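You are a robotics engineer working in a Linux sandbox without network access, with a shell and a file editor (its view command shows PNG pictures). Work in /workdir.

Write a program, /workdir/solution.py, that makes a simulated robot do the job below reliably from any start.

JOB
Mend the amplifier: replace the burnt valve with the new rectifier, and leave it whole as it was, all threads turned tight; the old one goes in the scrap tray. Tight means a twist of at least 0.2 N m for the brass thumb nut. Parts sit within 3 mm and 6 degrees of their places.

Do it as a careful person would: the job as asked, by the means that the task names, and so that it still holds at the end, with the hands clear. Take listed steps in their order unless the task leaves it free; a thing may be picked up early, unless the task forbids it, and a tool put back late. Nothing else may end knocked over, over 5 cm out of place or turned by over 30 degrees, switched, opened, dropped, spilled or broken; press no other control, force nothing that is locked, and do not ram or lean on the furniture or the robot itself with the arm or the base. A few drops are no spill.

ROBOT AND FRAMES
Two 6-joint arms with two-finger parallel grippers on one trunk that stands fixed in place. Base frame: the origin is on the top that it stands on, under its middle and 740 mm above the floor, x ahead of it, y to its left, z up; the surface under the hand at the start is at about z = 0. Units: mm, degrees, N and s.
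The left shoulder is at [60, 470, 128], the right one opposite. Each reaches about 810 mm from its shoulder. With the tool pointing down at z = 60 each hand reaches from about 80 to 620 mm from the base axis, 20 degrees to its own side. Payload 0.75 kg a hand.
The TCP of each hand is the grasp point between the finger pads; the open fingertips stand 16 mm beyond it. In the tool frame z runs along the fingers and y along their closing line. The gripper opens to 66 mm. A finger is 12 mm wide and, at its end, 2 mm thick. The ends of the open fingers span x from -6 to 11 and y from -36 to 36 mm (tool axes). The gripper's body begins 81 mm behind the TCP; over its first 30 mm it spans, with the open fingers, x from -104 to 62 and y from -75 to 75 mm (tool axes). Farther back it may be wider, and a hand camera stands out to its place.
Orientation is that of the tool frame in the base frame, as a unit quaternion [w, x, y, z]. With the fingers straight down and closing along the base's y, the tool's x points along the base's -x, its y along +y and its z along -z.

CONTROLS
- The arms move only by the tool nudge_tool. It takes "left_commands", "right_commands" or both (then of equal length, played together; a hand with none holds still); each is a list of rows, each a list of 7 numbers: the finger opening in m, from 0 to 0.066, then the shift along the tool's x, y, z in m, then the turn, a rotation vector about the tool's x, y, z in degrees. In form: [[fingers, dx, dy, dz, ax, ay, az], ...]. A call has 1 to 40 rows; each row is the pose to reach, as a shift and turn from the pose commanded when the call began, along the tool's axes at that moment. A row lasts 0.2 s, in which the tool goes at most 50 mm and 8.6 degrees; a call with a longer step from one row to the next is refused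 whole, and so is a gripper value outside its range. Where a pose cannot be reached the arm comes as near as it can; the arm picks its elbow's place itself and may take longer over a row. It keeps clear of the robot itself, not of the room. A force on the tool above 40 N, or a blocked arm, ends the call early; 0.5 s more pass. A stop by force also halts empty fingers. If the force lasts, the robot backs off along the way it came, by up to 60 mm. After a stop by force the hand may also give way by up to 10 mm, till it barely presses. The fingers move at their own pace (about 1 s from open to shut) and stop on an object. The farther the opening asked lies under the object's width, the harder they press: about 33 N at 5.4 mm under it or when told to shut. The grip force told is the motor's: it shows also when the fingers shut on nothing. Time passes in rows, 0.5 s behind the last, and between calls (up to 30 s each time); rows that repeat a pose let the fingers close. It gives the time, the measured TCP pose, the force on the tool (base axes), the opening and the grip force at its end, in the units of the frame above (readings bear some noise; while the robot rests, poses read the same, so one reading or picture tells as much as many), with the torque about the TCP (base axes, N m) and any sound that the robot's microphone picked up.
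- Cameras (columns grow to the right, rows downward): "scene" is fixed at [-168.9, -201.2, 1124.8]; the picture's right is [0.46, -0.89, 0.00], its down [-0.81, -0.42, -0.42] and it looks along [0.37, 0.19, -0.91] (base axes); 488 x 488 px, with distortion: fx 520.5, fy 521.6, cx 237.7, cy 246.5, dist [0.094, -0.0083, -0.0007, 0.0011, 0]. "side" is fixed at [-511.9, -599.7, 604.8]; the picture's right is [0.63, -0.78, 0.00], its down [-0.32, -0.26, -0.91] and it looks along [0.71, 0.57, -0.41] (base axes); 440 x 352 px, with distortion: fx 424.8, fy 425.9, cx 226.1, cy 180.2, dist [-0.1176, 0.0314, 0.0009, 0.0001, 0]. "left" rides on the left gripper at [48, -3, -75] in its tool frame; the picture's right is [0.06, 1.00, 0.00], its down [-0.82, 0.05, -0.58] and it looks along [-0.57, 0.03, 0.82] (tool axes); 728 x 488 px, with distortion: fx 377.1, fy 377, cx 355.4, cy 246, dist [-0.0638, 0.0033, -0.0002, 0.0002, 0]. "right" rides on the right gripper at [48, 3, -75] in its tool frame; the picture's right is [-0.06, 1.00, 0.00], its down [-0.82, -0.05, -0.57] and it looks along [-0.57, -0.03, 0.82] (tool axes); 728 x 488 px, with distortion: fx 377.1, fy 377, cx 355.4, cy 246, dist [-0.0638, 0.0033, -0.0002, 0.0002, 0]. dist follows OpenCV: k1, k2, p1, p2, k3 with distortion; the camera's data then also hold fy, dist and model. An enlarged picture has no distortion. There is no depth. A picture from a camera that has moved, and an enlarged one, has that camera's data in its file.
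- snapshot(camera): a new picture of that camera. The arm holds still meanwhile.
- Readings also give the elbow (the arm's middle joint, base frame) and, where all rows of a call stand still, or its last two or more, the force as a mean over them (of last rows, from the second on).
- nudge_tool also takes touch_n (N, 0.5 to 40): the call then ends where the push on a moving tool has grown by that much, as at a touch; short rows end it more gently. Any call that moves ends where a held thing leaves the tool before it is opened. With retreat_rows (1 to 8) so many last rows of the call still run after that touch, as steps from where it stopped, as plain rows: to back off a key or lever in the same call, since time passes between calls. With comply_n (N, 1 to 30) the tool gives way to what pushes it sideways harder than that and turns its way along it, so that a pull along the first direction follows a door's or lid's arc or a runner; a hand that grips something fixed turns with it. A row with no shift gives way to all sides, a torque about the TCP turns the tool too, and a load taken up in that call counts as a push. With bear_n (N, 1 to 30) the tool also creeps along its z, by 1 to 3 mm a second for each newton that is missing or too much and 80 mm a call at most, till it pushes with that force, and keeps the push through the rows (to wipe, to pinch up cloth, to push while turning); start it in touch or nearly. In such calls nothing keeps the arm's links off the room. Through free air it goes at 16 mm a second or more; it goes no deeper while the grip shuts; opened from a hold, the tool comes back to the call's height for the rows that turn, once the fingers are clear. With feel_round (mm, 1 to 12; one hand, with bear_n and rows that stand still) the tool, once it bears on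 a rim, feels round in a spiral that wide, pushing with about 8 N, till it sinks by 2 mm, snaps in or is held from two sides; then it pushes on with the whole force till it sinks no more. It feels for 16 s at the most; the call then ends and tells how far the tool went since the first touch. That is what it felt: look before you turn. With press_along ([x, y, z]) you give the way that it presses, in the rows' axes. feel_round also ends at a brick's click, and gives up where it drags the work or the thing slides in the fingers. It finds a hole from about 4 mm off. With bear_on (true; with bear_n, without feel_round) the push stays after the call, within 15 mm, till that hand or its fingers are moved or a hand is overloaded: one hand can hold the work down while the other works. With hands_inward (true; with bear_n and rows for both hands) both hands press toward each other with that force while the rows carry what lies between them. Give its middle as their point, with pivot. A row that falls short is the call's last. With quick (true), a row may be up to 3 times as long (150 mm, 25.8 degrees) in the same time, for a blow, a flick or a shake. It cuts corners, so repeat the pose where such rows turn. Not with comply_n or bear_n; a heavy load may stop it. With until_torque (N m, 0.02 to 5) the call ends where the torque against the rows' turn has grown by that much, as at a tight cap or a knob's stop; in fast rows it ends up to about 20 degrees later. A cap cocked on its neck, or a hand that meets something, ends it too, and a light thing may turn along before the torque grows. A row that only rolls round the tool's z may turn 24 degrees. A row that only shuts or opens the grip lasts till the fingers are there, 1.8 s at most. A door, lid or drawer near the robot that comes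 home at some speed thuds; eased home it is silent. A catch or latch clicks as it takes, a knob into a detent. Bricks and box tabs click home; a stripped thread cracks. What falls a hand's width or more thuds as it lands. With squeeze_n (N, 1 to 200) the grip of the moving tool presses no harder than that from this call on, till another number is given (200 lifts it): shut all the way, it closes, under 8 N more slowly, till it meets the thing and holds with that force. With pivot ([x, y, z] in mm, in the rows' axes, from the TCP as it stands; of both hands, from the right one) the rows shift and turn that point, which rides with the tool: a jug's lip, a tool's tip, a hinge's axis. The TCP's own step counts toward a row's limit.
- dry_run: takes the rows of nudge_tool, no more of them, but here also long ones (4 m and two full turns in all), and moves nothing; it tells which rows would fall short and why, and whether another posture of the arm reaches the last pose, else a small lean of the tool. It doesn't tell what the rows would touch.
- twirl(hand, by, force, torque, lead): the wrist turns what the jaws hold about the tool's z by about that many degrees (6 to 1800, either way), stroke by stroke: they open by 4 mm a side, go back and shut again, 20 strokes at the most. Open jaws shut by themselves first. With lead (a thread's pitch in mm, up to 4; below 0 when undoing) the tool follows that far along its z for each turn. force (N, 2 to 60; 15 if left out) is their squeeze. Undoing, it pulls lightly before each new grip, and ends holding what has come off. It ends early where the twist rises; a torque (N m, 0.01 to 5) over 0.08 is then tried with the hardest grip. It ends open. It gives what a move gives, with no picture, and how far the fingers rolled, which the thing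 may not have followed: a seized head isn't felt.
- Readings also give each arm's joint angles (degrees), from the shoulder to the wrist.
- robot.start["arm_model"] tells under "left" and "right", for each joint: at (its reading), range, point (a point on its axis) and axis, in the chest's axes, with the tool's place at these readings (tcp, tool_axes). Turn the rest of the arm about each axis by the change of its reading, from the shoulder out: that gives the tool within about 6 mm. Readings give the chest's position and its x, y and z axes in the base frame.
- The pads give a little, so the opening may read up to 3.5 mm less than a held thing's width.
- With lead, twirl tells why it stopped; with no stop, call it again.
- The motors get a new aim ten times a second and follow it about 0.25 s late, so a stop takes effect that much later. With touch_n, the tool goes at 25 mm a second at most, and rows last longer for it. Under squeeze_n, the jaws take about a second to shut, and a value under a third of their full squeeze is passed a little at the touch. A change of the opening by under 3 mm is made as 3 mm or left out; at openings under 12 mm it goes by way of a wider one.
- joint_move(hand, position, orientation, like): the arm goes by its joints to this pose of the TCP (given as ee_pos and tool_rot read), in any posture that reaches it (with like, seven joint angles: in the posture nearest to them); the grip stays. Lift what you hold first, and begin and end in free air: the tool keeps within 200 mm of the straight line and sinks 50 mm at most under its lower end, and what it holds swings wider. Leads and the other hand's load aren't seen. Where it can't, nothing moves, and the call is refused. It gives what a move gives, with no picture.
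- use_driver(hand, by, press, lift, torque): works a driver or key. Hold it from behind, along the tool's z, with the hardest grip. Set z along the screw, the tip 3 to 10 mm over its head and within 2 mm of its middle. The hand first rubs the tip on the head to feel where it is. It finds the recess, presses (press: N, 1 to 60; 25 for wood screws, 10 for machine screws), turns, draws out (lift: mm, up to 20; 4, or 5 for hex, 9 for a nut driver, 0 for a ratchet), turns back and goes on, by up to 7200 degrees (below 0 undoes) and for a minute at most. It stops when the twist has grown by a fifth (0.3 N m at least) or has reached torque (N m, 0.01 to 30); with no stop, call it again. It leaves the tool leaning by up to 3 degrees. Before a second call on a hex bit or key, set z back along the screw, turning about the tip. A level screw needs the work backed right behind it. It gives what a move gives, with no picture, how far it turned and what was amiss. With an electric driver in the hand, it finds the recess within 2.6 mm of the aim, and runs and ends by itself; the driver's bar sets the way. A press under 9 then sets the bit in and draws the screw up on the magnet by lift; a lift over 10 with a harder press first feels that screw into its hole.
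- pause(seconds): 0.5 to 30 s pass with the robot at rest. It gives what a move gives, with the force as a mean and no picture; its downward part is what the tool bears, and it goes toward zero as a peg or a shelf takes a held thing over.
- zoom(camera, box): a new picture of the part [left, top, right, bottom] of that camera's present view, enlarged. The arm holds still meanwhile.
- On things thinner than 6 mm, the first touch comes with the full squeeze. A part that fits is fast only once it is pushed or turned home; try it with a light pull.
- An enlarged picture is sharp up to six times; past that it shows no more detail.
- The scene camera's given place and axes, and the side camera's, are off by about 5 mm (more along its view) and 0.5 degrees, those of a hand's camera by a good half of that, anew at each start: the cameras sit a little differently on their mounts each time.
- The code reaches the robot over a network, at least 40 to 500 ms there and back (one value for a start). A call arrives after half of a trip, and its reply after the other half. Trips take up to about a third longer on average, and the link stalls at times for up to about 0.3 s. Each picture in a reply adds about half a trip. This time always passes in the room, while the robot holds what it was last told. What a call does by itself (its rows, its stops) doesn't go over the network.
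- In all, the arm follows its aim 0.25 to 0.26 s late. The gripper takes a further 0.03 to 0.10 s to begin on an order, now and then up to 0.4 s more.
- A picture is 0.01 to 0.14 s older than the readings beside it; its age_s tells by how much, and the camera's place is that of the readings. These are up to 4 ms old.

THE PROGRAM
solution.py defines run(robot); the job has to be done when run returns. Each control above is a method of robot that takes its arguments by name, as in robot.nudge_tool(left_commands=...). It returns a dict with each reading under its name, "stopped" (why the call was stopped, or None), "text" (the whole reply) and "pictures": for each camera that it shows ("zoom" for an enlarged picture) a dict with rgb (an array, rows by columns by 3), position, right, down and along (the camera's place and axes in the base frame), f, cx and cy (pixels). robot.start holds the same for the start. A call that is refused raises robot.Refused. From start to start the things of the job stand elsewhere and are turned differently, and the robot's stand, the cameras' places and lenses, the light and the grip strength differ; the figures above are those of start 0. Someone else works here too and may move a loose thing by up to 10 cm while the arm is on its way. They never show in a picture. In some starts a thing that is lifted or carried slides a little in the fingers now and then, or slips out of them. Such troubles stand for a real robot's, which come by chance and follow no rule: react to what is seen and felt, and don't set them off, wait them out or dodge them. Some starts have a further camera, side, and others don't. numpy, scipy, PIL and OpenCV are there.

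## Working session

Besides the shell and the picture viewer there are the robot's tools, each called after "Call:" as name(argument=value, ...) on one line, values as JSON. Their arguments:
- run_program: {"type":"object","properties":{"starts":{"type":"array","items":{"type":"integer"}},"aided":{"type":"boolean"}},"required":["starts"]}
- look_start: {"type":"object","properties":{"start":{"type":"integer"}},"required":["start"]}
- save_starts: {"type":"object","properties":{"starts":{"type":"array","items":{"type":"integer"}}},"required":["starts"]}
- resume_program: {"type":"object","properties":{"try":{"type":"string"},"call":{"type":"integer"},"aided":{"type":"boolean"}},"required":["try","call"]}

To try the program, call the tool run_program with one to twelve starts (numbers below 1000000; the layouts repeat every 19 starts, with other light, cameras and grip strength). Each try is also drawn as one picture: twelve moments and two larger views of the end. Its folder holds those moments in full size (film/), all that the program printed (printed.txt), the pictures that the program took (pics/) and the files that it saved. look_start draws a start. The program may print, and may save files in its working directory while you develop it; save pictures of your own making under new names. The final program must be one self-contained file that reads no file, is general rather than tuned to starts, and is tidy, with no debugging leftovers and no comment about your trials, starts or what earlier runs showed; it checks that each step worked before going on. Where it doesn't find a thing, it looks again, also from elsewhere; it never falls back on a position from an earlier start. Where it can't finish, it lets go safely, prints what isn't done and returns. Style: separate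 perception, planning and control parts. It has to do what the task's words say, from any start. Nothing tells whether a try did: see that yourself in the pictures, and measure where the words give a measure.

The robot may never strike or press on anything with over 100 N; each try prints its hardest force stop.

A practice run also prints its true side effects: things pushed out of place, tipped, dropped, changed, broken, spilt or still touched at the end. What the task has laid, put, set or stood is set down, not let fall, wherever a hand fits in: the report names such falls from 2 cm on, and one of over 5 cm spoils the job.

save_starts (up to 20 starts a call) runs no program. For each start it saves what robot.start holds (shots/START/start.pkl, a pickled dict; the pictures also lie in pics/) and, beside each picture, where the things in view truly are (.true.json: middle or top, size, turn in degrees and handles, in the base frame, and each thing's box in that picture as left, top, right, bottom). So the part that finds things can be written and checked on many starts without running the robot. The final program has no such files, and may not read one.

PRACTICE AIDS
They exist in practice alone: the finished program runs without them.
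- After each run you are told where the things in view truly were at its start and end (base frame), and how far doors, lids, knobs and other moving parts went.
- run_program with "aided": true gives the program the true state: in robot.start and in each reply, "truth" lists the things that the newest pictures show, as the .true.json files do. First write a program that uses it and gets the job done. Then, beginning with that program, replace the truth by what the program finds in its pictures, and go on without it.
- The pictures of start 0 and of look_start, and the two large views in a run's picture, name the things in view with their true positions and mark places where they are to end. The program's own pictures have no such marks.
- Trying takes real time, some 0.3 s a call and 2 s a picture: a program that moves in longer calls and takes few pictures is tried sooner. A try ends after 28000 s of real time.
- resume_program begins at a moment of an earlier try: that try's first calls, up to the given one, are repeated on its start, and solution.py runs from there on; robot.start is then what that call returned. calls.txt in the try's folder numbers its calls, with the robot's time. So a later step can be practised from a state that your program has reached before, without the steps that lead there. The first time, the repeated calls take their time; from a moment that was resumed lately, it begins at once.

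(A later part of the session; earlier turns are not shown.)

```bash
cd /workdir && ls && wc -l src/* solution.py && cat w/e.py && cat w/sum.py && cat w/build.py
```

```text
pics
runs
shots
solution.py
src
start0
w
   142 src/00_head.py
   353 src/10_vision.py
   188 src/20_models.py
   289 src/30_find.py
   203 src/35_plan.py
   236 src/36_grips.py
   299 src/40_arm.py
   236 src/50_bench.py
   584 src/60_job.py
  2530 solution.py
  5060 total
import sys, traceback, functools
class D: f=None; depth=0; robot=None; rep=None; step=0; views=[]; notes=[]; fit=None; A=None
def say(*a):
    D.f.write('%4d %5.0f '%(D.robot.n,D.robot.clock)+' '*D.depth+' '.join(str(x) for x in a)+'\n'); D.f.flush()
def fmt(x):
    if isinstance(x,Arm): return x.side[0].upper()
    if isinstance(x,Part): return x.name
    if isinstance(x,View): return 'pic%d'%getattr(x,'no',-1)
    if isinstance(x,Fit): return 'fit(%.2f/%d x=%s)'%(x.support,x.count,x.x.round(1))
    if isinstance(x,np.ndarray) and x.shape==(4,4): return 'T(%s b%.1f z%s)'%(x[:3,3].round(1),bearing(x[:3,0]),(x[:3,2]*[57.3,57.3,1]).round(1))
    if isinstance(x,np.ndarray): return str(x.round(1)) if x.size<8 else 'arr'
    if isinstance(x,(float,np.floating)): return '%.2f'%x
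    if isinstance(x,(tuple,list)): return '('+','.join(fmt(v) for v in x)+')' if len(x)<5 else 'list%d'%len(x)
    if callable(x) or isinstance(x,(Room,Mat,Workbench)): return ''
    return str(x)
def keep(tag):
    pickle.dump((D.robot.n,D.robot.truth,D.step,_enc(D.rep,{})),open('st_%04d_%s.pkl'%(D.robot.n,tag),'wb')); pickle.dump(D.views,open('views.pkl','wb'))
def trace(owner,name,enter=True,state=False,after=None):
    f=getattr(owner,name) if owner else globals()[name]
    @functools.wraps(f)
    def g(*a,**k):
        if state: keep(name)
        if enter: say('>'+name,*[fmt(x) for x in a],*['%s=%s'%(n,fmt(x)) for n,x in k.items()])
        D.depth+=1; t=time.process_time()
        try: r=f(*a,**k)
        except Trouble as e:
            if not hasattr(e,'said'): e.said=1; say('!! TROUBLE',e)
            raise
        finally: D.depth-=1
        t=time.process_time()-t
        if after or r is not None or not enter: say('='+name,*([] if enter else [fmt(x) for x in a]),'->',fmt(r),after(*a) if after else '','cpu%.0f'%t if t>3 else '')
        return r
    setattr(owner,name,g) if owner else globals().__setitem__(name,g)
def truth_of(part):
    n={'left thumb nut':'nut+1','right thumb nut':'nut-1','stand':'valve stand'}.get(part.name,part.name); t=D.robot.truth.get(n)
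    if t is None or D.A is None or part.pose is None: return ''
    return 'mid %s true %s yaw %s tilt %s'%(part.middle.round(1),(np.array(t['centre'])-D.A),t['yaw'],t['tilt'])
def instrument():
    for n in 'take_cage set_down lay_down plug_in start_nut screw_down tighten lower_cage find_stripe take_standing take_lying stand_up pull_out take_nut lift_nut search'.split(): trace(Repair,n,state=True)
    for n in 'travel rest look_at approach close_in grasp let_go calibrate nut_height reach_nut unscrew wrench lift_cage watch_cage check_cage leave'.split(): trace(Repair,n)
    trace(Repair,'spot',False,after=lambda s,p,v:truth_of(p))
    trace(Repair,'check_hold',True,after=lambda s,a,*r:'held '+fmt(a.held)+' at '+fmt(a.pose@a.held))
    for n in 'settle touch_down held_down strain'.split(): trace(Arm,n)
    for n in 'find_amplifier find_leaflet find_burnt_socket stripe_bearing nut_place cage_grip cage_place socket_grip socket_porch lying_grip standing_place nut_grip'.split(): trace(None,n,False)
    fe=fit_edges
    def fit_edges2(*a,**k): D.fit=r=fe(*a,**k); D.notes.append('%.2f/%d'%(r.support,r.count)); return r
    globals()['fit_edges']=fit_edges2
    def fits(): r=' '.join(D.notes[-12:]); D.notes=[]; return r
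    for cls,n in ((Arm,'sight'),(Arm,'calibrate_mount')):
        def wrap_(f,n):
            def g(a,*r):
                D.notes=[]; T=a.pose@a.mount; ok=f(a,*r); say(n,fmt(a),ok,fits(),'moved',difference(a.pose@a.mount,T).round(1))
                if n=='sight' and D.views[-1]['no']==r[1].no: D.views[-1].update(pose=a.pose@a.mount,hand=a.pose,sighted=ok)
                return ok
            return g
        setattr(cls,n,wrap_(getattr(cls,n),n))
    for n in('spot','check_hold','nut_height','watch_cage'):
        def wrap2(f):
            def g(*a,**k):
                D.notes=[]
                try: return f(*a,**k)
                finally: say('  fits',fits())
            return g
        setattr(Repair,n,wrap2(getattr(Repair,n)))
    av=Arm.view
    def view(a,p):
        v=av(a,p); v.no=D.robot.pics; D.views.append(dict(no=v.no,call=D.robot.n,side=a.side,pose=v.pose,hand=a.pose,width=a.width,load=a.load and a.load.name,held=a.held,pos=np.array(p['position']),f=p['f'],amp=copy.deepcopy(D.rep.amplifier.__dict__),truth=dict(D.robot.truth),parts={q.name:q.pose for q in [D.rep.cage,D.rep.burnt,D.rep.rectifier,D.rep.tray,*D.rep.nuts.values()]})); say('pic',v.no,a.side,'zoom' if p['f']>450 else ''); return v
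    Arm.view=view
    rd=Arm.read; last={}
    def read(a,r):
        rd(a,r)
        if D.rep is None: return
        T=a.pose; ex=[l for l in a.text.split('\n') if l.startswith('heard')]
        say('.',a.side[0],T[:3,3].round(1),'z',(T[:2,2]*57.3).round(1),'f%.1f'%bearing(-T[:3,0]),'F',a.force,'Tz %.2f'%a.torque[2],'w',a.width,'gf',a.grip_force,a.stopped or '',*ex)
    Arm.read=read
    rc=Repair.recover
    def recover(s):
        e=sys.exc_info(); msg='%d: %s @%s'%(D.robot.n,e[1],'>'.join(f.name for f in traceback.extract_tb(e[2]) if f.name not in('g','persist','<lambda>'))); say('RECOVER',msg); print(msg); rc(s); keep('recovered')
    Repair.recover=recover
STOP=globals().get('STOP',99)
def run(robot):
    D.robot=robot=Spy(robot); D.f=open('log.txt','w'); instrument()
    first,rep=restore(robot) if 'STATE' in globals() else (0,Repair(robot))
    D.rep=rep
    if 'valve stand' in robot.truth and 'amplifier chassis' in robot.truth: D.A=np.r_[np.array(robot.truth['amplifier chassis']['centre'][:2])-[40,0],0]
    try:
        for D.step,(name,act) in enumerate(rep.steps()):
            if D.step<first: continue
            if D.step>STOP: return
            say('#### STEP',D.step,name); keep('step%d'%D.step)
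            try: rep.persist(act)
            except Trouble as t: print('STOPPED in',name,':',t); break
        else: print('ALL STEPS DONE')
        rep.leave()
    except Exception:
        say(traceback.format_exc()); print(traceback.format_exc()[-700:])
    finally:
        print('calls',robot.n,'pics',robot.pics,'clock',robot.clock); keep('end')
import sys,glob,re
for run in sorted(sum((glob.glob('/workdir/runs/'+g) for g in sys.argv[1:]),[])):
    L=open(run+'/log.txt').read().split('\n'); txt='\n'.join(L)
    w=[]; cur=None
    for l in L:
        m=re.search(r'>wrench +(\w) (\S+) (\S+) (\S+)',l)
        if m: cur=m.groups()
        m=re.search(r'=wrench -> (\w+)',l)
        if m and cur[1]=='0': w.append(cur[0]+cur[3][1:]+('!' if m.group(1)=='True' else ''))
    seg=lambda a,b:[s.split(b)[0] for s in txt.split(a)[1:]]
    print(run.split('/')[-1],'wrench',' '.join(w),'| plug',[s.count('>touch_down') for s in seg('>plug_in','>let_go')],'cage',[s.count('>touch_down') for s in seg('>lower_cage','>let_go')],'start',[s.count('>touch_down') for s in seg('>start_nut','>let_go')],'search',txt.count('>search'),'rec',txt.count('RECOVER'))
import sys,glob,base64,zlib,pickle
src=''.join(open(f).read() for f in sorted(glob.glob('/workdir/src/*.py')))
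if len(sys.argv)>1:
    src+=open('/workdir/w/dev.py').read()
    if len(sys.argv)>2: src+='\nSTATE=%r\n'%base64.b64encode(zlib.compress(open(sys.argv[2],'rb').read()))
    src+=open(sys.argv[1]).read()
open('/workdir/solution.py','w').write(src.rstrip()+'\n')
import ast; ast.parse(src)
```

```bash
cd /workdir && cat src/60_job.py
```

```text
# ======================================================================================
# Control: the repair
# ======================================================================================

SHUT, LOOSE = 19.0, 31.0  # openings for the strokes on a nut
STROKE, STROKE_LEAD = 30.0, 0.079  # a stroke's angle, and how far it moves the nut along its thread
SWING = 18.0  # so far either way, the hand may turn beside the cage
TIGHT = 0.33


def stroke(way, shut=SHUT):
    """The rows of one stroke on a nut: clockwise for way 1, back for -1."""
    half, whole = way * STROKE / 2, way * STROKE
    return [(shut, 0), (shut, half), (shut, whole), (shut, whole), (LOOSE, whole), (LOOSE, half), (LOOSE, 0)]


class Repair(Workbench):
    """The steps of the job.  Each can be called again after a mishap, and goes on from where it got to."""

    def __init__(self, robot):
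        super().__init__(robot)
        self.nuts = {1: Nut("left thumb nut"), -1: Nut("right thumb nut")}
        self.cage, self.burnt, self.rectifier = Cage(), Valve("burnt valve"), Valve("rectifier")
        for one, other in (self.nuts.values(), (self.burnt, self.rectifier)):
            one.twin, other.twin = other, one
        self.tray, self.stand = Box("scrap tray", TRAY, [RED], TRAY_WALLS), Box("stand", STAND, [WOOD, BROWN])
        self.socket = None

    def steps(self):
        return [("find the amplifier", self.find_bench),
                ("look over the bench", self.survey),
                ("take the left thumb nut off", lambda: self.take_nut_off(self.left)),
                ("take the right thumb nut off", lambda: self.take_nut_off(self.right)),
                ("take the cage off", self.take_cage_off),
                ("put the burnt valve in the scrap tray", self.scrap_burnt_valve),
                ("put the new rectifier in", self.put_rectifier_in),
                ("put the cage back", self.put_cage_on),
                ("screw the right thumb nut tight", lambda: self.put_nut_on(self.right)),
                ("screw the left thumb nut tight", lambda: self.put_nut_on(self.left))]

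    # ---- the first look round

    def find_bench(self):
        place_robot(self.room, self.arms)
        self.room.put("unseen", np.eye(4), [((100, -600, 0), (600, 700, 265))])
        for arm in self.arms:
            self.rest(arm)
        fixed = [name for name in ("scene", "side") if name in self.robot.start["pictures"]]
        bench = find_amplifier([View(self.robot.start["pictures"][name]) for name in fixed])
        if bench is None:
            bench = find_amplifier([View(self.robot.snapshot(camera=name)["pictures"][name]) for name in fixed])
        for arm in self.arms:
            arm.bench = needed(bench, "amplifier")
        place_robot(self.room, self.arms)
        self.room.put("unseen", np.eye(4), [((150, -700, 0), (400, 700, 280)), ((-60, -400, 0), (150, 400, 160))])
        self.room.put("chassis", np.eye(4), [CHASSIS, CAPACITOR] + CORES + BELLS + SOCKETS)
        self.note(self.cage, np.eye(4))
        self.note_valves()
        for end, nut in self.nuts.items():
            self.note(nut, on_stud(end, NUT_SEAT_Z))
            self.room.put(f"stud {end}", on_stud(end, 0), [((0, 0, DECK_Z), (0, 0, STUD_TOP))], 3)

    def note_valves(self):
        self.room.put("valves", np.eye(4), [carry(seated_valve(socket), self.burnt.boxes[0])
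                                            for socket in self.amplifier.valves], BASE_RADIUS)

    def calibrate(self, arm):
        """Learn how the hand's camera sits and where the hand truly is, by two looks at the amplifier."""
        self.travel(arm, needed(look_pose(arm, self.room, (30, 60 * arm.end, 60), 330), "place to look from"), OPEN)
        if not arm.calibrate_mount([self.robot.start["pictures"][arm.side], arm.picture()]):
            raise Trouble(f"the {arm.side} camera does not make out its fingers")
        return self.sight(arm, True)

    def survey(self):
        right = self.alone(self.right)
        views = [self.calibrate(right), self.look_at(right, (100, -280, 0), 380, 20),
                 self.look_at(right, (-120, -200, 0), 380)]
        self.gather(views, [self.tray])
        left = self.alone(self.left)
        views = [self.calibrate(left), self.look_at(left, (-100, 130, 0), 380),
                 self.look_at(left, (-40, 300, 0), 380, -90), self.look_at(left, (120, 230, 0), 380, -20)]
        self.gather(views, [self.stand, self.rectifier])
        place_robot(self.room, self.arms)
        leaflet = find_leaflet(views[-1])
        self.room.put("unseen", np.eye(4), [((280, -900, 0), (600, 900, 110))])
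        self.room.put("leaflet", pose((140, 250, 0)) @ LEAFLET_LEAN if leaflet is None else leaflet, [LEAFLET])
        for arm, part in ((self.left, self.rectifier), (self.right, self.tray)):
            if part.lost:
                self.search(self.alone(arm), part, (50, 250 * arm.end, 0))

    def gather(self, views, parts):
        for view in views:
            self.mat.add(view)
        for part in parts:
            for view in reversed(views):
                if self.spot(part, view):
                    break

    # ---- the thumb nuts

    def nut_height(self, arm, nut):
        """How high the nut sits on its stud; the hand has to be over it."""
        self.sight(arm, True)
        view = arm.look_closely(nut.pose[:3, 3] + NUT_HEIGHT * EZ, 22)
        T, fit = refit([view], nut_model, nut.pose, [1.5, 1.5, 4, 0, 0, 0], 30, 5)
        if not fit.good(0.4) or np.linalg.norm(T[:2, 3] - on_stud(arm.end, 0)[:2, 3]) > 5:
            nut.lost = True
            raise Trouble(f"the {nut.name} is not on its stud")
        self.note(nut, on_stud(arm.end, T[2, 3]))
        return T[2, 3]

    def reach_nut(self, arm, nut, swing):
        """Put the open fingers round the nut on its stud; gives the nut's height."""
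        self.travel(arm, stud_grip(arm.end, 95, 0), 44)
        self.sight(arm, True)
        arm.move(stud_grip(arm.end, 76, swing))
        z = np.clip(self.nut_height(arm, nut), NUT_SEAT_Z, STUD_TOP)
        arm.grip(36)
        arm.settle(stud_grip(arm.end, z + 16, swing), within=0.8)
        self.close_in(arm, stud_grip(arm.end, z, swing))
        return z

    def line_up(self, arm, goal):
        d = difference(goal, arm.pose)
        if np.linalg.norm(d[:2]) > 1.8 or abs(d[2]) > 2.5 or abs(d[5]) > 3:
            arm.settle(goal, within=1.0, twist=2.0)

    def unscrew(self, arm, nut):
        z = self.reach_nut(arm, nut, -STROKE / 2)
        for batch in range(26):
            self.line_up(arm, stud_grip(arm.end, min(z, THREAD_TOP), -STROKE / 2))
            if z > THREAD_TOP + 0.1 and self.lift_nut(arm, nut):
                return
            arm.roll(stroke(-1, SHUT if batch else 0) * 5)
            z += 5 * STROKE_LEAD
        raise Trouble(f"the {nut.name} does not come off")

    def lift_nut(self, arm, nut):
        """Lift the nut off its stud; False if the thread still holds it."""
        nut.pose = on_stud(arm.end, THREAD_TOP)
        self.grasp(arm, nut)
        if arm.held_down():
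            self.let_go(arm, LOOSE, nut.pose)
            return False
        self.amplifier.nuts.pop(arm.end, None)
        arm.move(shifted(arm.pose, 20 * EZ))
        return True

    def take_nut(self, arm, nut):
        """Take a loose nut from above; one that has fallen over is first turned back, a grip at a time."""
        for _ in range(6):
            self.approach(arm, nut, lambda: (needed(nut_grip(arm, self.room, nut), "grip for the nut"), 40), 55, 20)
            self.grasp(arm, nut)
            arm.move(shifted(arm.pose, 30 * EZ), pace=10.0)
            if nut.upright:
                return
            self.park_nut(arm)
        raise Trouble(f"the {nut.name} does not come to lie right way up")

    def park_nut(self, arm):
        place = nut_place(arm, self.room, self.mat, [self.rectifier.middle, self.tray.middle])
        self.set_down(arm, needed(place, "place for the nut"), 44, 55)

    def take_nut_off(self, arm):
        nut = self.nuts[self.alone(arm).end]
        if arm.load is None and nut.lost:
            self.search(arm, nut)
            if not ground(nut.middle):
                self.amplifier.nuts.pop(arm.end, None)
                return
        if arm.load is None and self.at_stud(arm, nut):
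            self.unscrew(arm, nut)
        self.amplifier.nuts.pop(arm.end, None)
        if arm.load is None:
            self.take_nut(arm, nut)
        self.park_nut(arm)

    @staticmethod
    def at_stud(arm, nut):
        return nut.upright and np.linalg.norm(nut.pose[:2, 3] - on_stud(arm.end, 0)[:2, 3]) < 6

    def start_nut(self, arm, nut):
        """Set the held nut on its stud and give it a first stroke; it is let go only once the thread holds it."""
        def over(z, offset=(0, 0, 0)):
            T = stud_grip(arm.end, z, STROKE / 2) @ arm.held
            return pose(on_stud(arm.end, z)[:3, 3] + offset, level(T)[:3, :3]) @ inverse(arm.held)

        self.travel(arm, over(88))
        self.sight(arm, True)
        for radius, angle in ((0, 0), (0.8, 90), (0, 0), (1.2, 0), (1.2, 180), (1.2, -90), (2, 60), (2, 120)):
            offset = radius * heading(angle * arm.end)
            arm.move(over(71), pace=6.0)
            self.check_hold(arm, self.sight(arm, True), (NUT_HEIGHT * EZ, 22))
            tilt = angle_between(arm.held[:3, 2], -EZ)
            if tilt > 9:
                self.park_nut(arm)
                raise Trouble(f"the {nut.name} sits askew in the fingers")
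            if tilt < 4:
                arm.held = pose(arm.held[:3, 3], hand_pose((0, 0, 0), 0)[:3, :3].T)
            arm.settle(over(66.5, offset), arm.held[:3, 3], twist=2.0)
            arm.touch_down(over(THREAD_TOP, offset), 4.5, 6, 1.5)
            arm.roll([(0, 10), (0, 20), (0, STROKE - 2)])
            arm.relax()
            if arm.held_down():
                self.let_go(arm, LOOSE, on_stud(arm.end, THREAD_TOP))
                self.amplifier.nuts[arm.end] = THREAD_TOP
                return self.swing_to(arm, STROKE / 2)
        self.park_nut(arm)
        raise Trouble(f"the thread does not take the {nut.name}")

    @staticmethod
    def swing_of(arm):
        return wrap(bearing(arm.pose[:3, 0]) - bearing(stud_grip(arm.end, 0, 0)[:3, 0]))

    def swing_to(self, arm, swing):
        """Roll the open fingers to where a stroke is to begin."""
        by = self.swing_of(arm) - swing
        arm.roll([(LOOSE, by / 2), (LOOSE, by)])

    def screw_down(self, arm, nut):
        """Run the nut down its thread by quick strokes, until it is nearly home."""
        self.line_up(arm, stud_grip(arm.end, nut.pose[2, 3], STROKE / 2))
        z = self.nut_height(arm, nut)
        for _ in range(8):
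            batches = int(min((z - NUT_SEAT_Z - 0.5) / (5 * STROKE_LEAD), 5))
            if batches < 1:
                return
            for batch in range(batches):
                self.line_up(arm, stud_grip(arm.end, min(z, THREAD_TOP) - 5 * STROKE_LEAD * batch, STROKE / 2))
                arm.roll(stroke(1) * 5, until_torque=0.25)
                if arm.stopped:
                    arm.grip(LOOSE)
                    break
            self.line_up(arm, stud_grip(arm.end, z - 5 * STROKE_LEAD * batches, STROKE / 2))
            before, z = z, self.nut_height(arm, nut)
            if before - z < 0.7 and z > THREAD_TOP - 1 and self.lift_nut(arm, nut):
                raise Trouble(f"the thread has not taken the {nut.name}")

    def wrench(self, arm, pace, torque):
        """One slow clockwise stroke; True if it has met that twist.

        The fingers slip on the nut's corners, so they are left where they will meet its flats again.
        """
        start = min(self.swing_of(arm), SWING)
        self.line_up(arm, stud_grip(arm.end, NUT_SEAT_Z, start))
        arm.grip(0)
        angle = min(start + SWING, STROKE)
        angles = np.linspace(0, angle, max(round(angle / pace), 1) + 1)
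        arm.roll([(0, a) for a in np.r_[angles[1:], angle]], until_torque=torque)
        met = bool(arm.stopped) and "torque" in arm.stopped
        if met:
            arm.relax()
        flats = self.swing_of(arm)
        arm.grip(LOOSE)
        self.swing_to(arm, flats + STROKE if flats + STROKE <= SWING else flats)
        return met

    def tighten(self, arm, nut):
        """Turn the nut until it meets the flange, then tight; weak fingers may slip before they reach TIGHT."""
        self.swing_to(arm, STROKE / 2)
        for _ in range(30):
            if self.wrench(arm, 7.5, 0.15) and self.nut_height(arm, nut) < NUT_SEAT_Z + 1.5:
                if any(self.wrench(arm, 2.5, torque) for torque in (TIGHT, TIGHT, TIGHT, 0.28, 0.28, 0.24)):
                    return
        raise Trouble(f"the {nut.name} does not come tight")

    def put_nut_on(self, arm):
        nut = self.nuts[self.alone(arm).end]
        if arm.load is None and nut.lost:
            self.search(arm, nut)
        if arm.load is None and self.at_stud(arm, nut):
            self.amplifier.nuts[arm.end] = self.reach_nut(arm, nut, STROKE / 2)
        else:
            self.amplifier.nuts.pop(arm.end, None)
            if arm.load is None:
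                self.take_nut(arm, nut)
            self.start_nut(arm, nut)
        self.screw_down(arm, nut)
        self.tighten(arm, nut)
        self.amplifier.nuts[arm.end] = NUT_SEAT_Z
        arm.grip(40)
        arm.move(shifted(arm.pose, 35 * EZ), pace=10.0)

    # ---- the cage

    def take_cage(self):
        arm, cage = self.right, self.cage
        if cage.lost or not self.spot(cage, self.look_at(arm, cage.middle, 280, 90 + bearing(cage.pose[:3, 0]))):
            self.search(arm, cage)
        grip = self.approach(arm, cage, lambda: (
            cage.pose @ needed(cage_grip(arm, self.room, cage), "grip for the cage"), OPEN), 45, 36)
        arm.settle(grip, within=0.8)
        self.grasp(arm, cage)
        self.amplifier.cage = None

    def lift_cage(self):
        """Lift the held cage straight up: off the valves, or off the mat."""
        arm = self.right
        now = arm.pose @ arm.held
        if np.linalg.norm(now[:2, 3]) < 40 and now[2, 3] < CAGE_LIFT - 5:
            arm.move(shifted(arm.pose, 18 * EZ), pace=4.0)
            arm.move(shifted(inverse(arm.held), (now[0, 3], now[1, 3], CAGE_LIFT)), pace=10.0)
        elif now[2, 3] < 20 - DECK_Z:
            arm.move(shifted(arm.pose, 30 * EZ), pace=10.0)

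    def take_cage_off(self):
        arm, cage = self.alone(self.right), self.cage
        if arm.load is None and cage.lost:
            self.search(arm, cage)
        if arm.load is None:
            if np.linalg.norm(cage.middle[:2]) > 120 and not ground(cage.middle):
                return
            self.take_cage()
        self.lift_cage()
        self.set_down(arm, needed(cage_place(arm, self.room, self.mat), "place for the cage"), OPEN, 50)

    def watch_cage(self, posts):
        """Let the left camera tell, from two posts, where the held cage truly is; gives by how much that is news."""
        left, right = self.left, self.right
        guess, wholes, closes = right.pose @ right.held, [], []
        for post in sorted(posts, key=lambda post: np.linalg.norm(post[:3, 3] - left.place)):
            if np.linalg.norm(post[:3, 3] - left.place) > 10:
                self.travel(left, post, OPEN)
            wholes.append(self.sight(left, True))
            closes.append(left.look_closely(carry(guess, (0, STUD_Y - 10, DECK_Z)), 45))
        T = needed(find_held_cage(wholes, closes, guess), "cage in the left camera's views")
        right.held = inverse(right.pose) @ T
        return np.linalg.norm(difference(T, guess)[:2])

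    def lower_cage(self, posts):
        """Lower the held cage over the valves, until its flanges lie on the deck."""
        arm = self.right

        def settle(z, dx=0.0, dy=0.0, within=0.4):
            arm.settle(shifted(inverse(arm.held), (dx, dy, z)), carry(arm.held, DECK_Z * EZ), within, 0.3)

        self.check_hold(arm, self.sight(arm))
        self.watch_cage(posts)
        settle(CAGE_LIFT, within=1.5)
        arm.move(shifted(inverse(arm.held), 20 * EZ), pace=8.0)
        for dx, dy in ((0, 0), (0, 0), (0, 2), (0, -2), (2, 0), (-2, 0)):
            for _ in range(3):
                settle(18, dx, dy)
                if self.watch_cage(posts) < 0.8:
                    break
            settle(17, dx, dy)
            if arm.touch_down(shifted(inverse(arm.held), (dx, dy, 0)), 12, 7) < 3:
                return
            arm.relax()
            arm.move(shifted(inverse(arm.held), 20 * EZ), pace=5.0)
        raise Trouble("the cage does not go over its studs")

    def put_cage_on(self):
        arm = self.right
        if arm.load is None:
            self.alone(arm)
            self.take_cage()
        self.lift_cage()
        self.check_hold(arm, self.sight(arm))
        posts = needed(watching_posts(self.left, self.room), "places to watch the cage from")
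        self.travel(self.left, posts[0], OPEN)
        self.sight(self.left, True)
        self.travel(arm, shifted(inverse(arm.held), (CAGE_LIFT + 3) * EZ))
        self.lower_cage(posts)
        self.let_go(arm, OPEN, np.eye(4))
        arm.move(backed(arm.pose, 50), pace=12.0)
        self.rest(self.left)
        self.check_cage(arm)

    def check_cage(self, arm):
        """See that the cage lies flat in its place, and note how it sits on its studs."""
        self.travel(arm, needed(look_pose(arm, self.room, (0, -60, 70), 280, 70), "place to look from"))
        view = arm.look()
        seen = arm.sight(self.amplifier, view.without(self.cage.points, 8))
        if not seen or not self.spot(self.cage, view.at(arm.pose @ arm.mount)):
            raise Trouble("the cage is not seen in its place")
        ends = [(0, end * STUD_Y, DECK_Z) for end in (-1, 1)]
        if abs(carry(self.cage.pose, ends) - ends).max() > 3.5:
            raise Trouble("the cage does not lie flat in its place")
        self.amplifier.cage = shifted(level(self.cage.pose), -self.cage.pose[2, 3] * EZ)

    # ---- the valves

    @property
    def seat(self):
        return seated_valve(self.socket)

    def in_socket(self, valve):
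        return valve.upright and np.linalg.norm(valve.pose[:3, 3] - self.seat[:3, 3]) < 9

    def take_standing(self, arm, valve):
        """Take an upright valve from above, with the grip that will suit it in the socket."""
        def plan():
            if not valve.upright:
                raise Trouble(f"the {valve.name} has fallen over")
            grip = socket_grip(arm, self.room, self.seat, valve)
            return valve.pose @ needed(grip, f"grip for the {valve.name}"), 42

        arm.settle(self.approach(arm, valve, plan, 50, 42), within=0.5)
        if not valve.keyed and valve is self.rectifier:
            raise Trouble("the rectifier has been moved")
        self.grasp(arm, valve, gently=True)

    def take_lying(self, arm, valve, for_standing):
        def plan():
            grip = lying_grip(arm, self.room, valve, for_standing) if for_standing else None
            return needed(grip or lying_grip(arm, self.room, valve, False), f"grip for the {valve.name}")

        self.approach(arm, valve, plan, 50, 28)
        self.grasp(arm, valve)
        valve.keyed = False
        arm.move(shifted(arm.pose, 40 * EZ), pace=10.0)
        self.check_hold(arm, arm.look())

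    def pull_out(self, arm):
        start = arm.pose
        for force in range(8, 40, 2):
            rise = arm.place[2] - start[2, 3]
            if rise > PIN_LENGTH + 2:
                arm.relax()
                arm.move(shifted(start, 32 * EZ), pace=10.0)
                return
            arm.strain(shifted(start, rise * EZ), force, 0.6)
        self.let_go(arm, 36, self.seat)
        raise Trouble("the burnt valve does not come out")

    def find_burnt_valve(self, arm):
        views = (self.look_at(arm, (0, 0, 90), 240, facing, True) for facing in (0, 60, 120))
        self.socket = needed(next((k for k in map(find_burnt_socket, views) if k is not None), None), "burnt valve")
        self.note(self.burnt, self.seat)
        self.amplifier.valves.remove(self.socket)
        self.note_valves()

    def scrap_burnt_valve(self):
        arm, valve, tray = self.alone(self.right), self.burnt, self.tray
        if self.socket is None:
            self.find_burnt_valve(arm)
        if arm.load is None:
            if valve.lost:
                self.search(arm, valve)
            if self.in_tray(valve):
                return
            plugged = self.in_socket(valve)
            self.take_standing(arm, valve) if valve.upright else self.take_lying(arm, valve, False)
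            if plugged:
                self.pull_out(arm)
                arm.move(needed(socket_porch(arm, self.room, self.seat @ inverse(arm.held)), "way out"))
        if tray.lost or not self.spot(tray, self.look_at(arm, tray.middle, 340)):
            self.search(arm, tray)
        self.lay_down(arm, [(tray.middle, bearing(tray.pose[:3, 1]) + half) for half in (0, 180)], tray)
        view = self.look_at(arm, tray.middle, 260)
        if not self.spot(valve, view) or not self.spot(tray, view) or not self.in_tray(valve):
            raise Trouble("the burnt valve is not seen in the scrap tray")

    def in_tray(self, valve):
        x, y, z = carry(inverse(self.tray.pose), valve.middle)
        return abs(x) < 42 and abs(y) < 62 and z < 28

    def find_stripe(self, arm, valve):
        """Look at a standing valve from several sides, until its stripe shows well away from its outline."""
        place, points = valve.pose[:3, 3], hand_points(OPEN)
        facings = [bearing(place - arm.shoulder) + swing for swing in (0, 120, -120, 60, -60, 180)]
        while facings:
            facing = facings.pop(0)
            goal = hand_pose(place + 125 * EZ - 50 * heading(facing), facing)
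            if ease(arm, [goal], self.room, points) < 0.3:
                continue
            self.travel(arm, goal, OPEN)
            if not self.spot(valve, self.sight(arm)) or not valve.upright:
                raise Trouble("the rectifier does not stand where it was set down")
            view = arm.look_closely(carry(valve.pose, 40 * EZ), 50)
            T, _ = refit([view], valve_model, level(valve.pose), [2, 2, 2, 0, 0, 0], 12, 3)
            stripe = stripe_bearing(view, T)
            if stripe is not None:
                aside, again = wrap(bearing(T[:3, 0]) + stripe + 180 - facing), valve.keyed
                self.note(valve, T @ spin(stripe + 180))
                valve.keyed = True
                facings = [] if abs(aside) < 48 or again else [facing + share * aside for share in (0.7, 0.4)]
        if not valve.keyed:
            raise Trouble("the rectifier's stripe is not seen")

    def plug_in(self, arm):
        """Carry the held rectifier over its socket, find the holes with its pins and push it home."""
        def seated(dx=0.0, dy=0.0, twist=0.0):
            return shifted(self.seat, (dx, dy, 0)) @ spin(twist) @ inverse(arm.held)

        def height():
            return (arm.pose @ arm.held)[2, 3] - self.seat[2, 3]

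        if np.linalg.norm((arm.pose @ arm.held - self.seat)[:2, 3]) > 10:
            self.travel(arm, needed(socket_porch(arm, self.room, seated()), "way to the socket"))
            self.check_hold(arm, self.sight(arm))
        arm.move(shifted(seated(), 28 * EZ), pace=12.0)
        for offset in [(0, 0, twist) for twist in (0, 0, 7, -7)] + [1.2 * heading(a) for a in (0, 180, 90, -90)]:
            arm.settle(shifted(seated(*offset), 20 * EZ), arm.held[:3, 3], 0.8)
            self.check_hold(arm, self.sight(arm, True), (45 * EZ, 45))
            arm.settle(shifted(seated(*offset), 17 * EZ), arm.held[:3, 3])
            arm.touch_down(seated(*offset), 13, -6, 12)
            for force in range(9, 37, 3):
                arm.strain(shifted(seated(*offset), (height() - 1) * EZ), -force)
                if height() < 2.5 or arm.heard("snap"):
                    arm.strain(seated(*offset), -force - 3)
                    return
                if force >= 15 and height() > 9.8:
                    break
            arm.relax()
            arm.move(shifted(arm.pose, (22 - height()) * EZ), pace=5.0)
        self.rectifier.keyed = False
        raise Trouble("the rectifier does not go into its socket")

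    def put_rectifier_in(self):
        valve = self.rectifier
        for _ in range(14):
            arm = next((arm for arm in self.arms if arm.load is valve), None)
            if arm is None:
                arm = self.alone(min(self.arms, key=lambda arm: np.linalg.norm(valve.middle - arm.shoulder + 60 * EY)))
                if valve.lost:
                    self.search(arm, valve)
                elif self.in_socket(valve) and valve.pose[2, 3] < self.seat[2, 3] + 4:
                    self.amplifier.valves.add(self.socket)
                    self.room.take(valve.name)
                    return self.note_valves()
                elif not valve.upright:
                    self.take_lying(arm, valve, True)
                elif not valve.keyed:
                    self.find_stripe(arm, valve)
                else:
                    self.take_standing(arm, valve)
                    arm.move(shifted(arm.pose, 25 * EZ), pace=10.0)
            elif valve.keyed:
                self.plug_in(arm)
                self.let_go(arm, 36)
                arm.move(shifted(arm.pose, 50 * EZ), pace=10.0)
                self.spot(valve, self.look_at(arm, self.seat[:3, 3] + 30 * EZ, 200, -20, True))
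            else:
                self.stand_up(arm)
        raise Trouble("the rectifier is not in its socket")

    def stand_up(self, arm):
        """Stand the held rectifier on its pins; if this grip does not allow it, lay it where another will."""
        place = standing_place(arm, self.room, self.mat)
        if place is not None:
            return self.set_down(arm, place, 60, 70)
        spots = mat_spots(self.room, self.mat, arm.shoulder, 450, 70)
        spots = sorted(spots, key=lambda spot: abs(np.linalg.norm((spot - arm.shoulder)[:2]) - 350))[:12]
        self.lay_down(arm, [(spot, bearing(arm.shoulder - spot) + swing) for swing in (0, 45, -45) for spot in spots])
        self.spot(self.rectifier, self.sight(arm))

    # ---- the end

    def put_away(self, arm):
        if arm.load is self.cage:
            self.take_cage_off()
        elif isinstance(arm.load, Nut):
            self.park_nut(arm)
        elif arm.load is not None:
            self.stand_up(arm)

    def leave(self):
        """Put down whatever a hand still holds, and take the hands clear; tells whether they are."""
        for arm in self.arms:
            with contextlib.suppress(Trouble):
                self.persist(lambda: self.put_away(arm), 2)
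            with contextlib.suppress(Trouble):
                if arm.load is not None:
                    self.put_down_here(arm)
            with contextlib.suppress(Trouble):
                self.persist(lambda: self.rest(arm), 3)
        return all(arm.resting for arm in self.arms)


def run(robot):
    repair = Repair(robot)
    steps = repair.steps()
    for number, (_, action) in enumerate(steps):
        try:
            repair.persist(action)
        except Trouble as trouble:
            print(f"Stopped: {trouble}. Not done: {'; '.join(name for name, _ in steps[number:])}.")
            break
    if not repair.leave():
        print("Not done: take the hands clear.")
```

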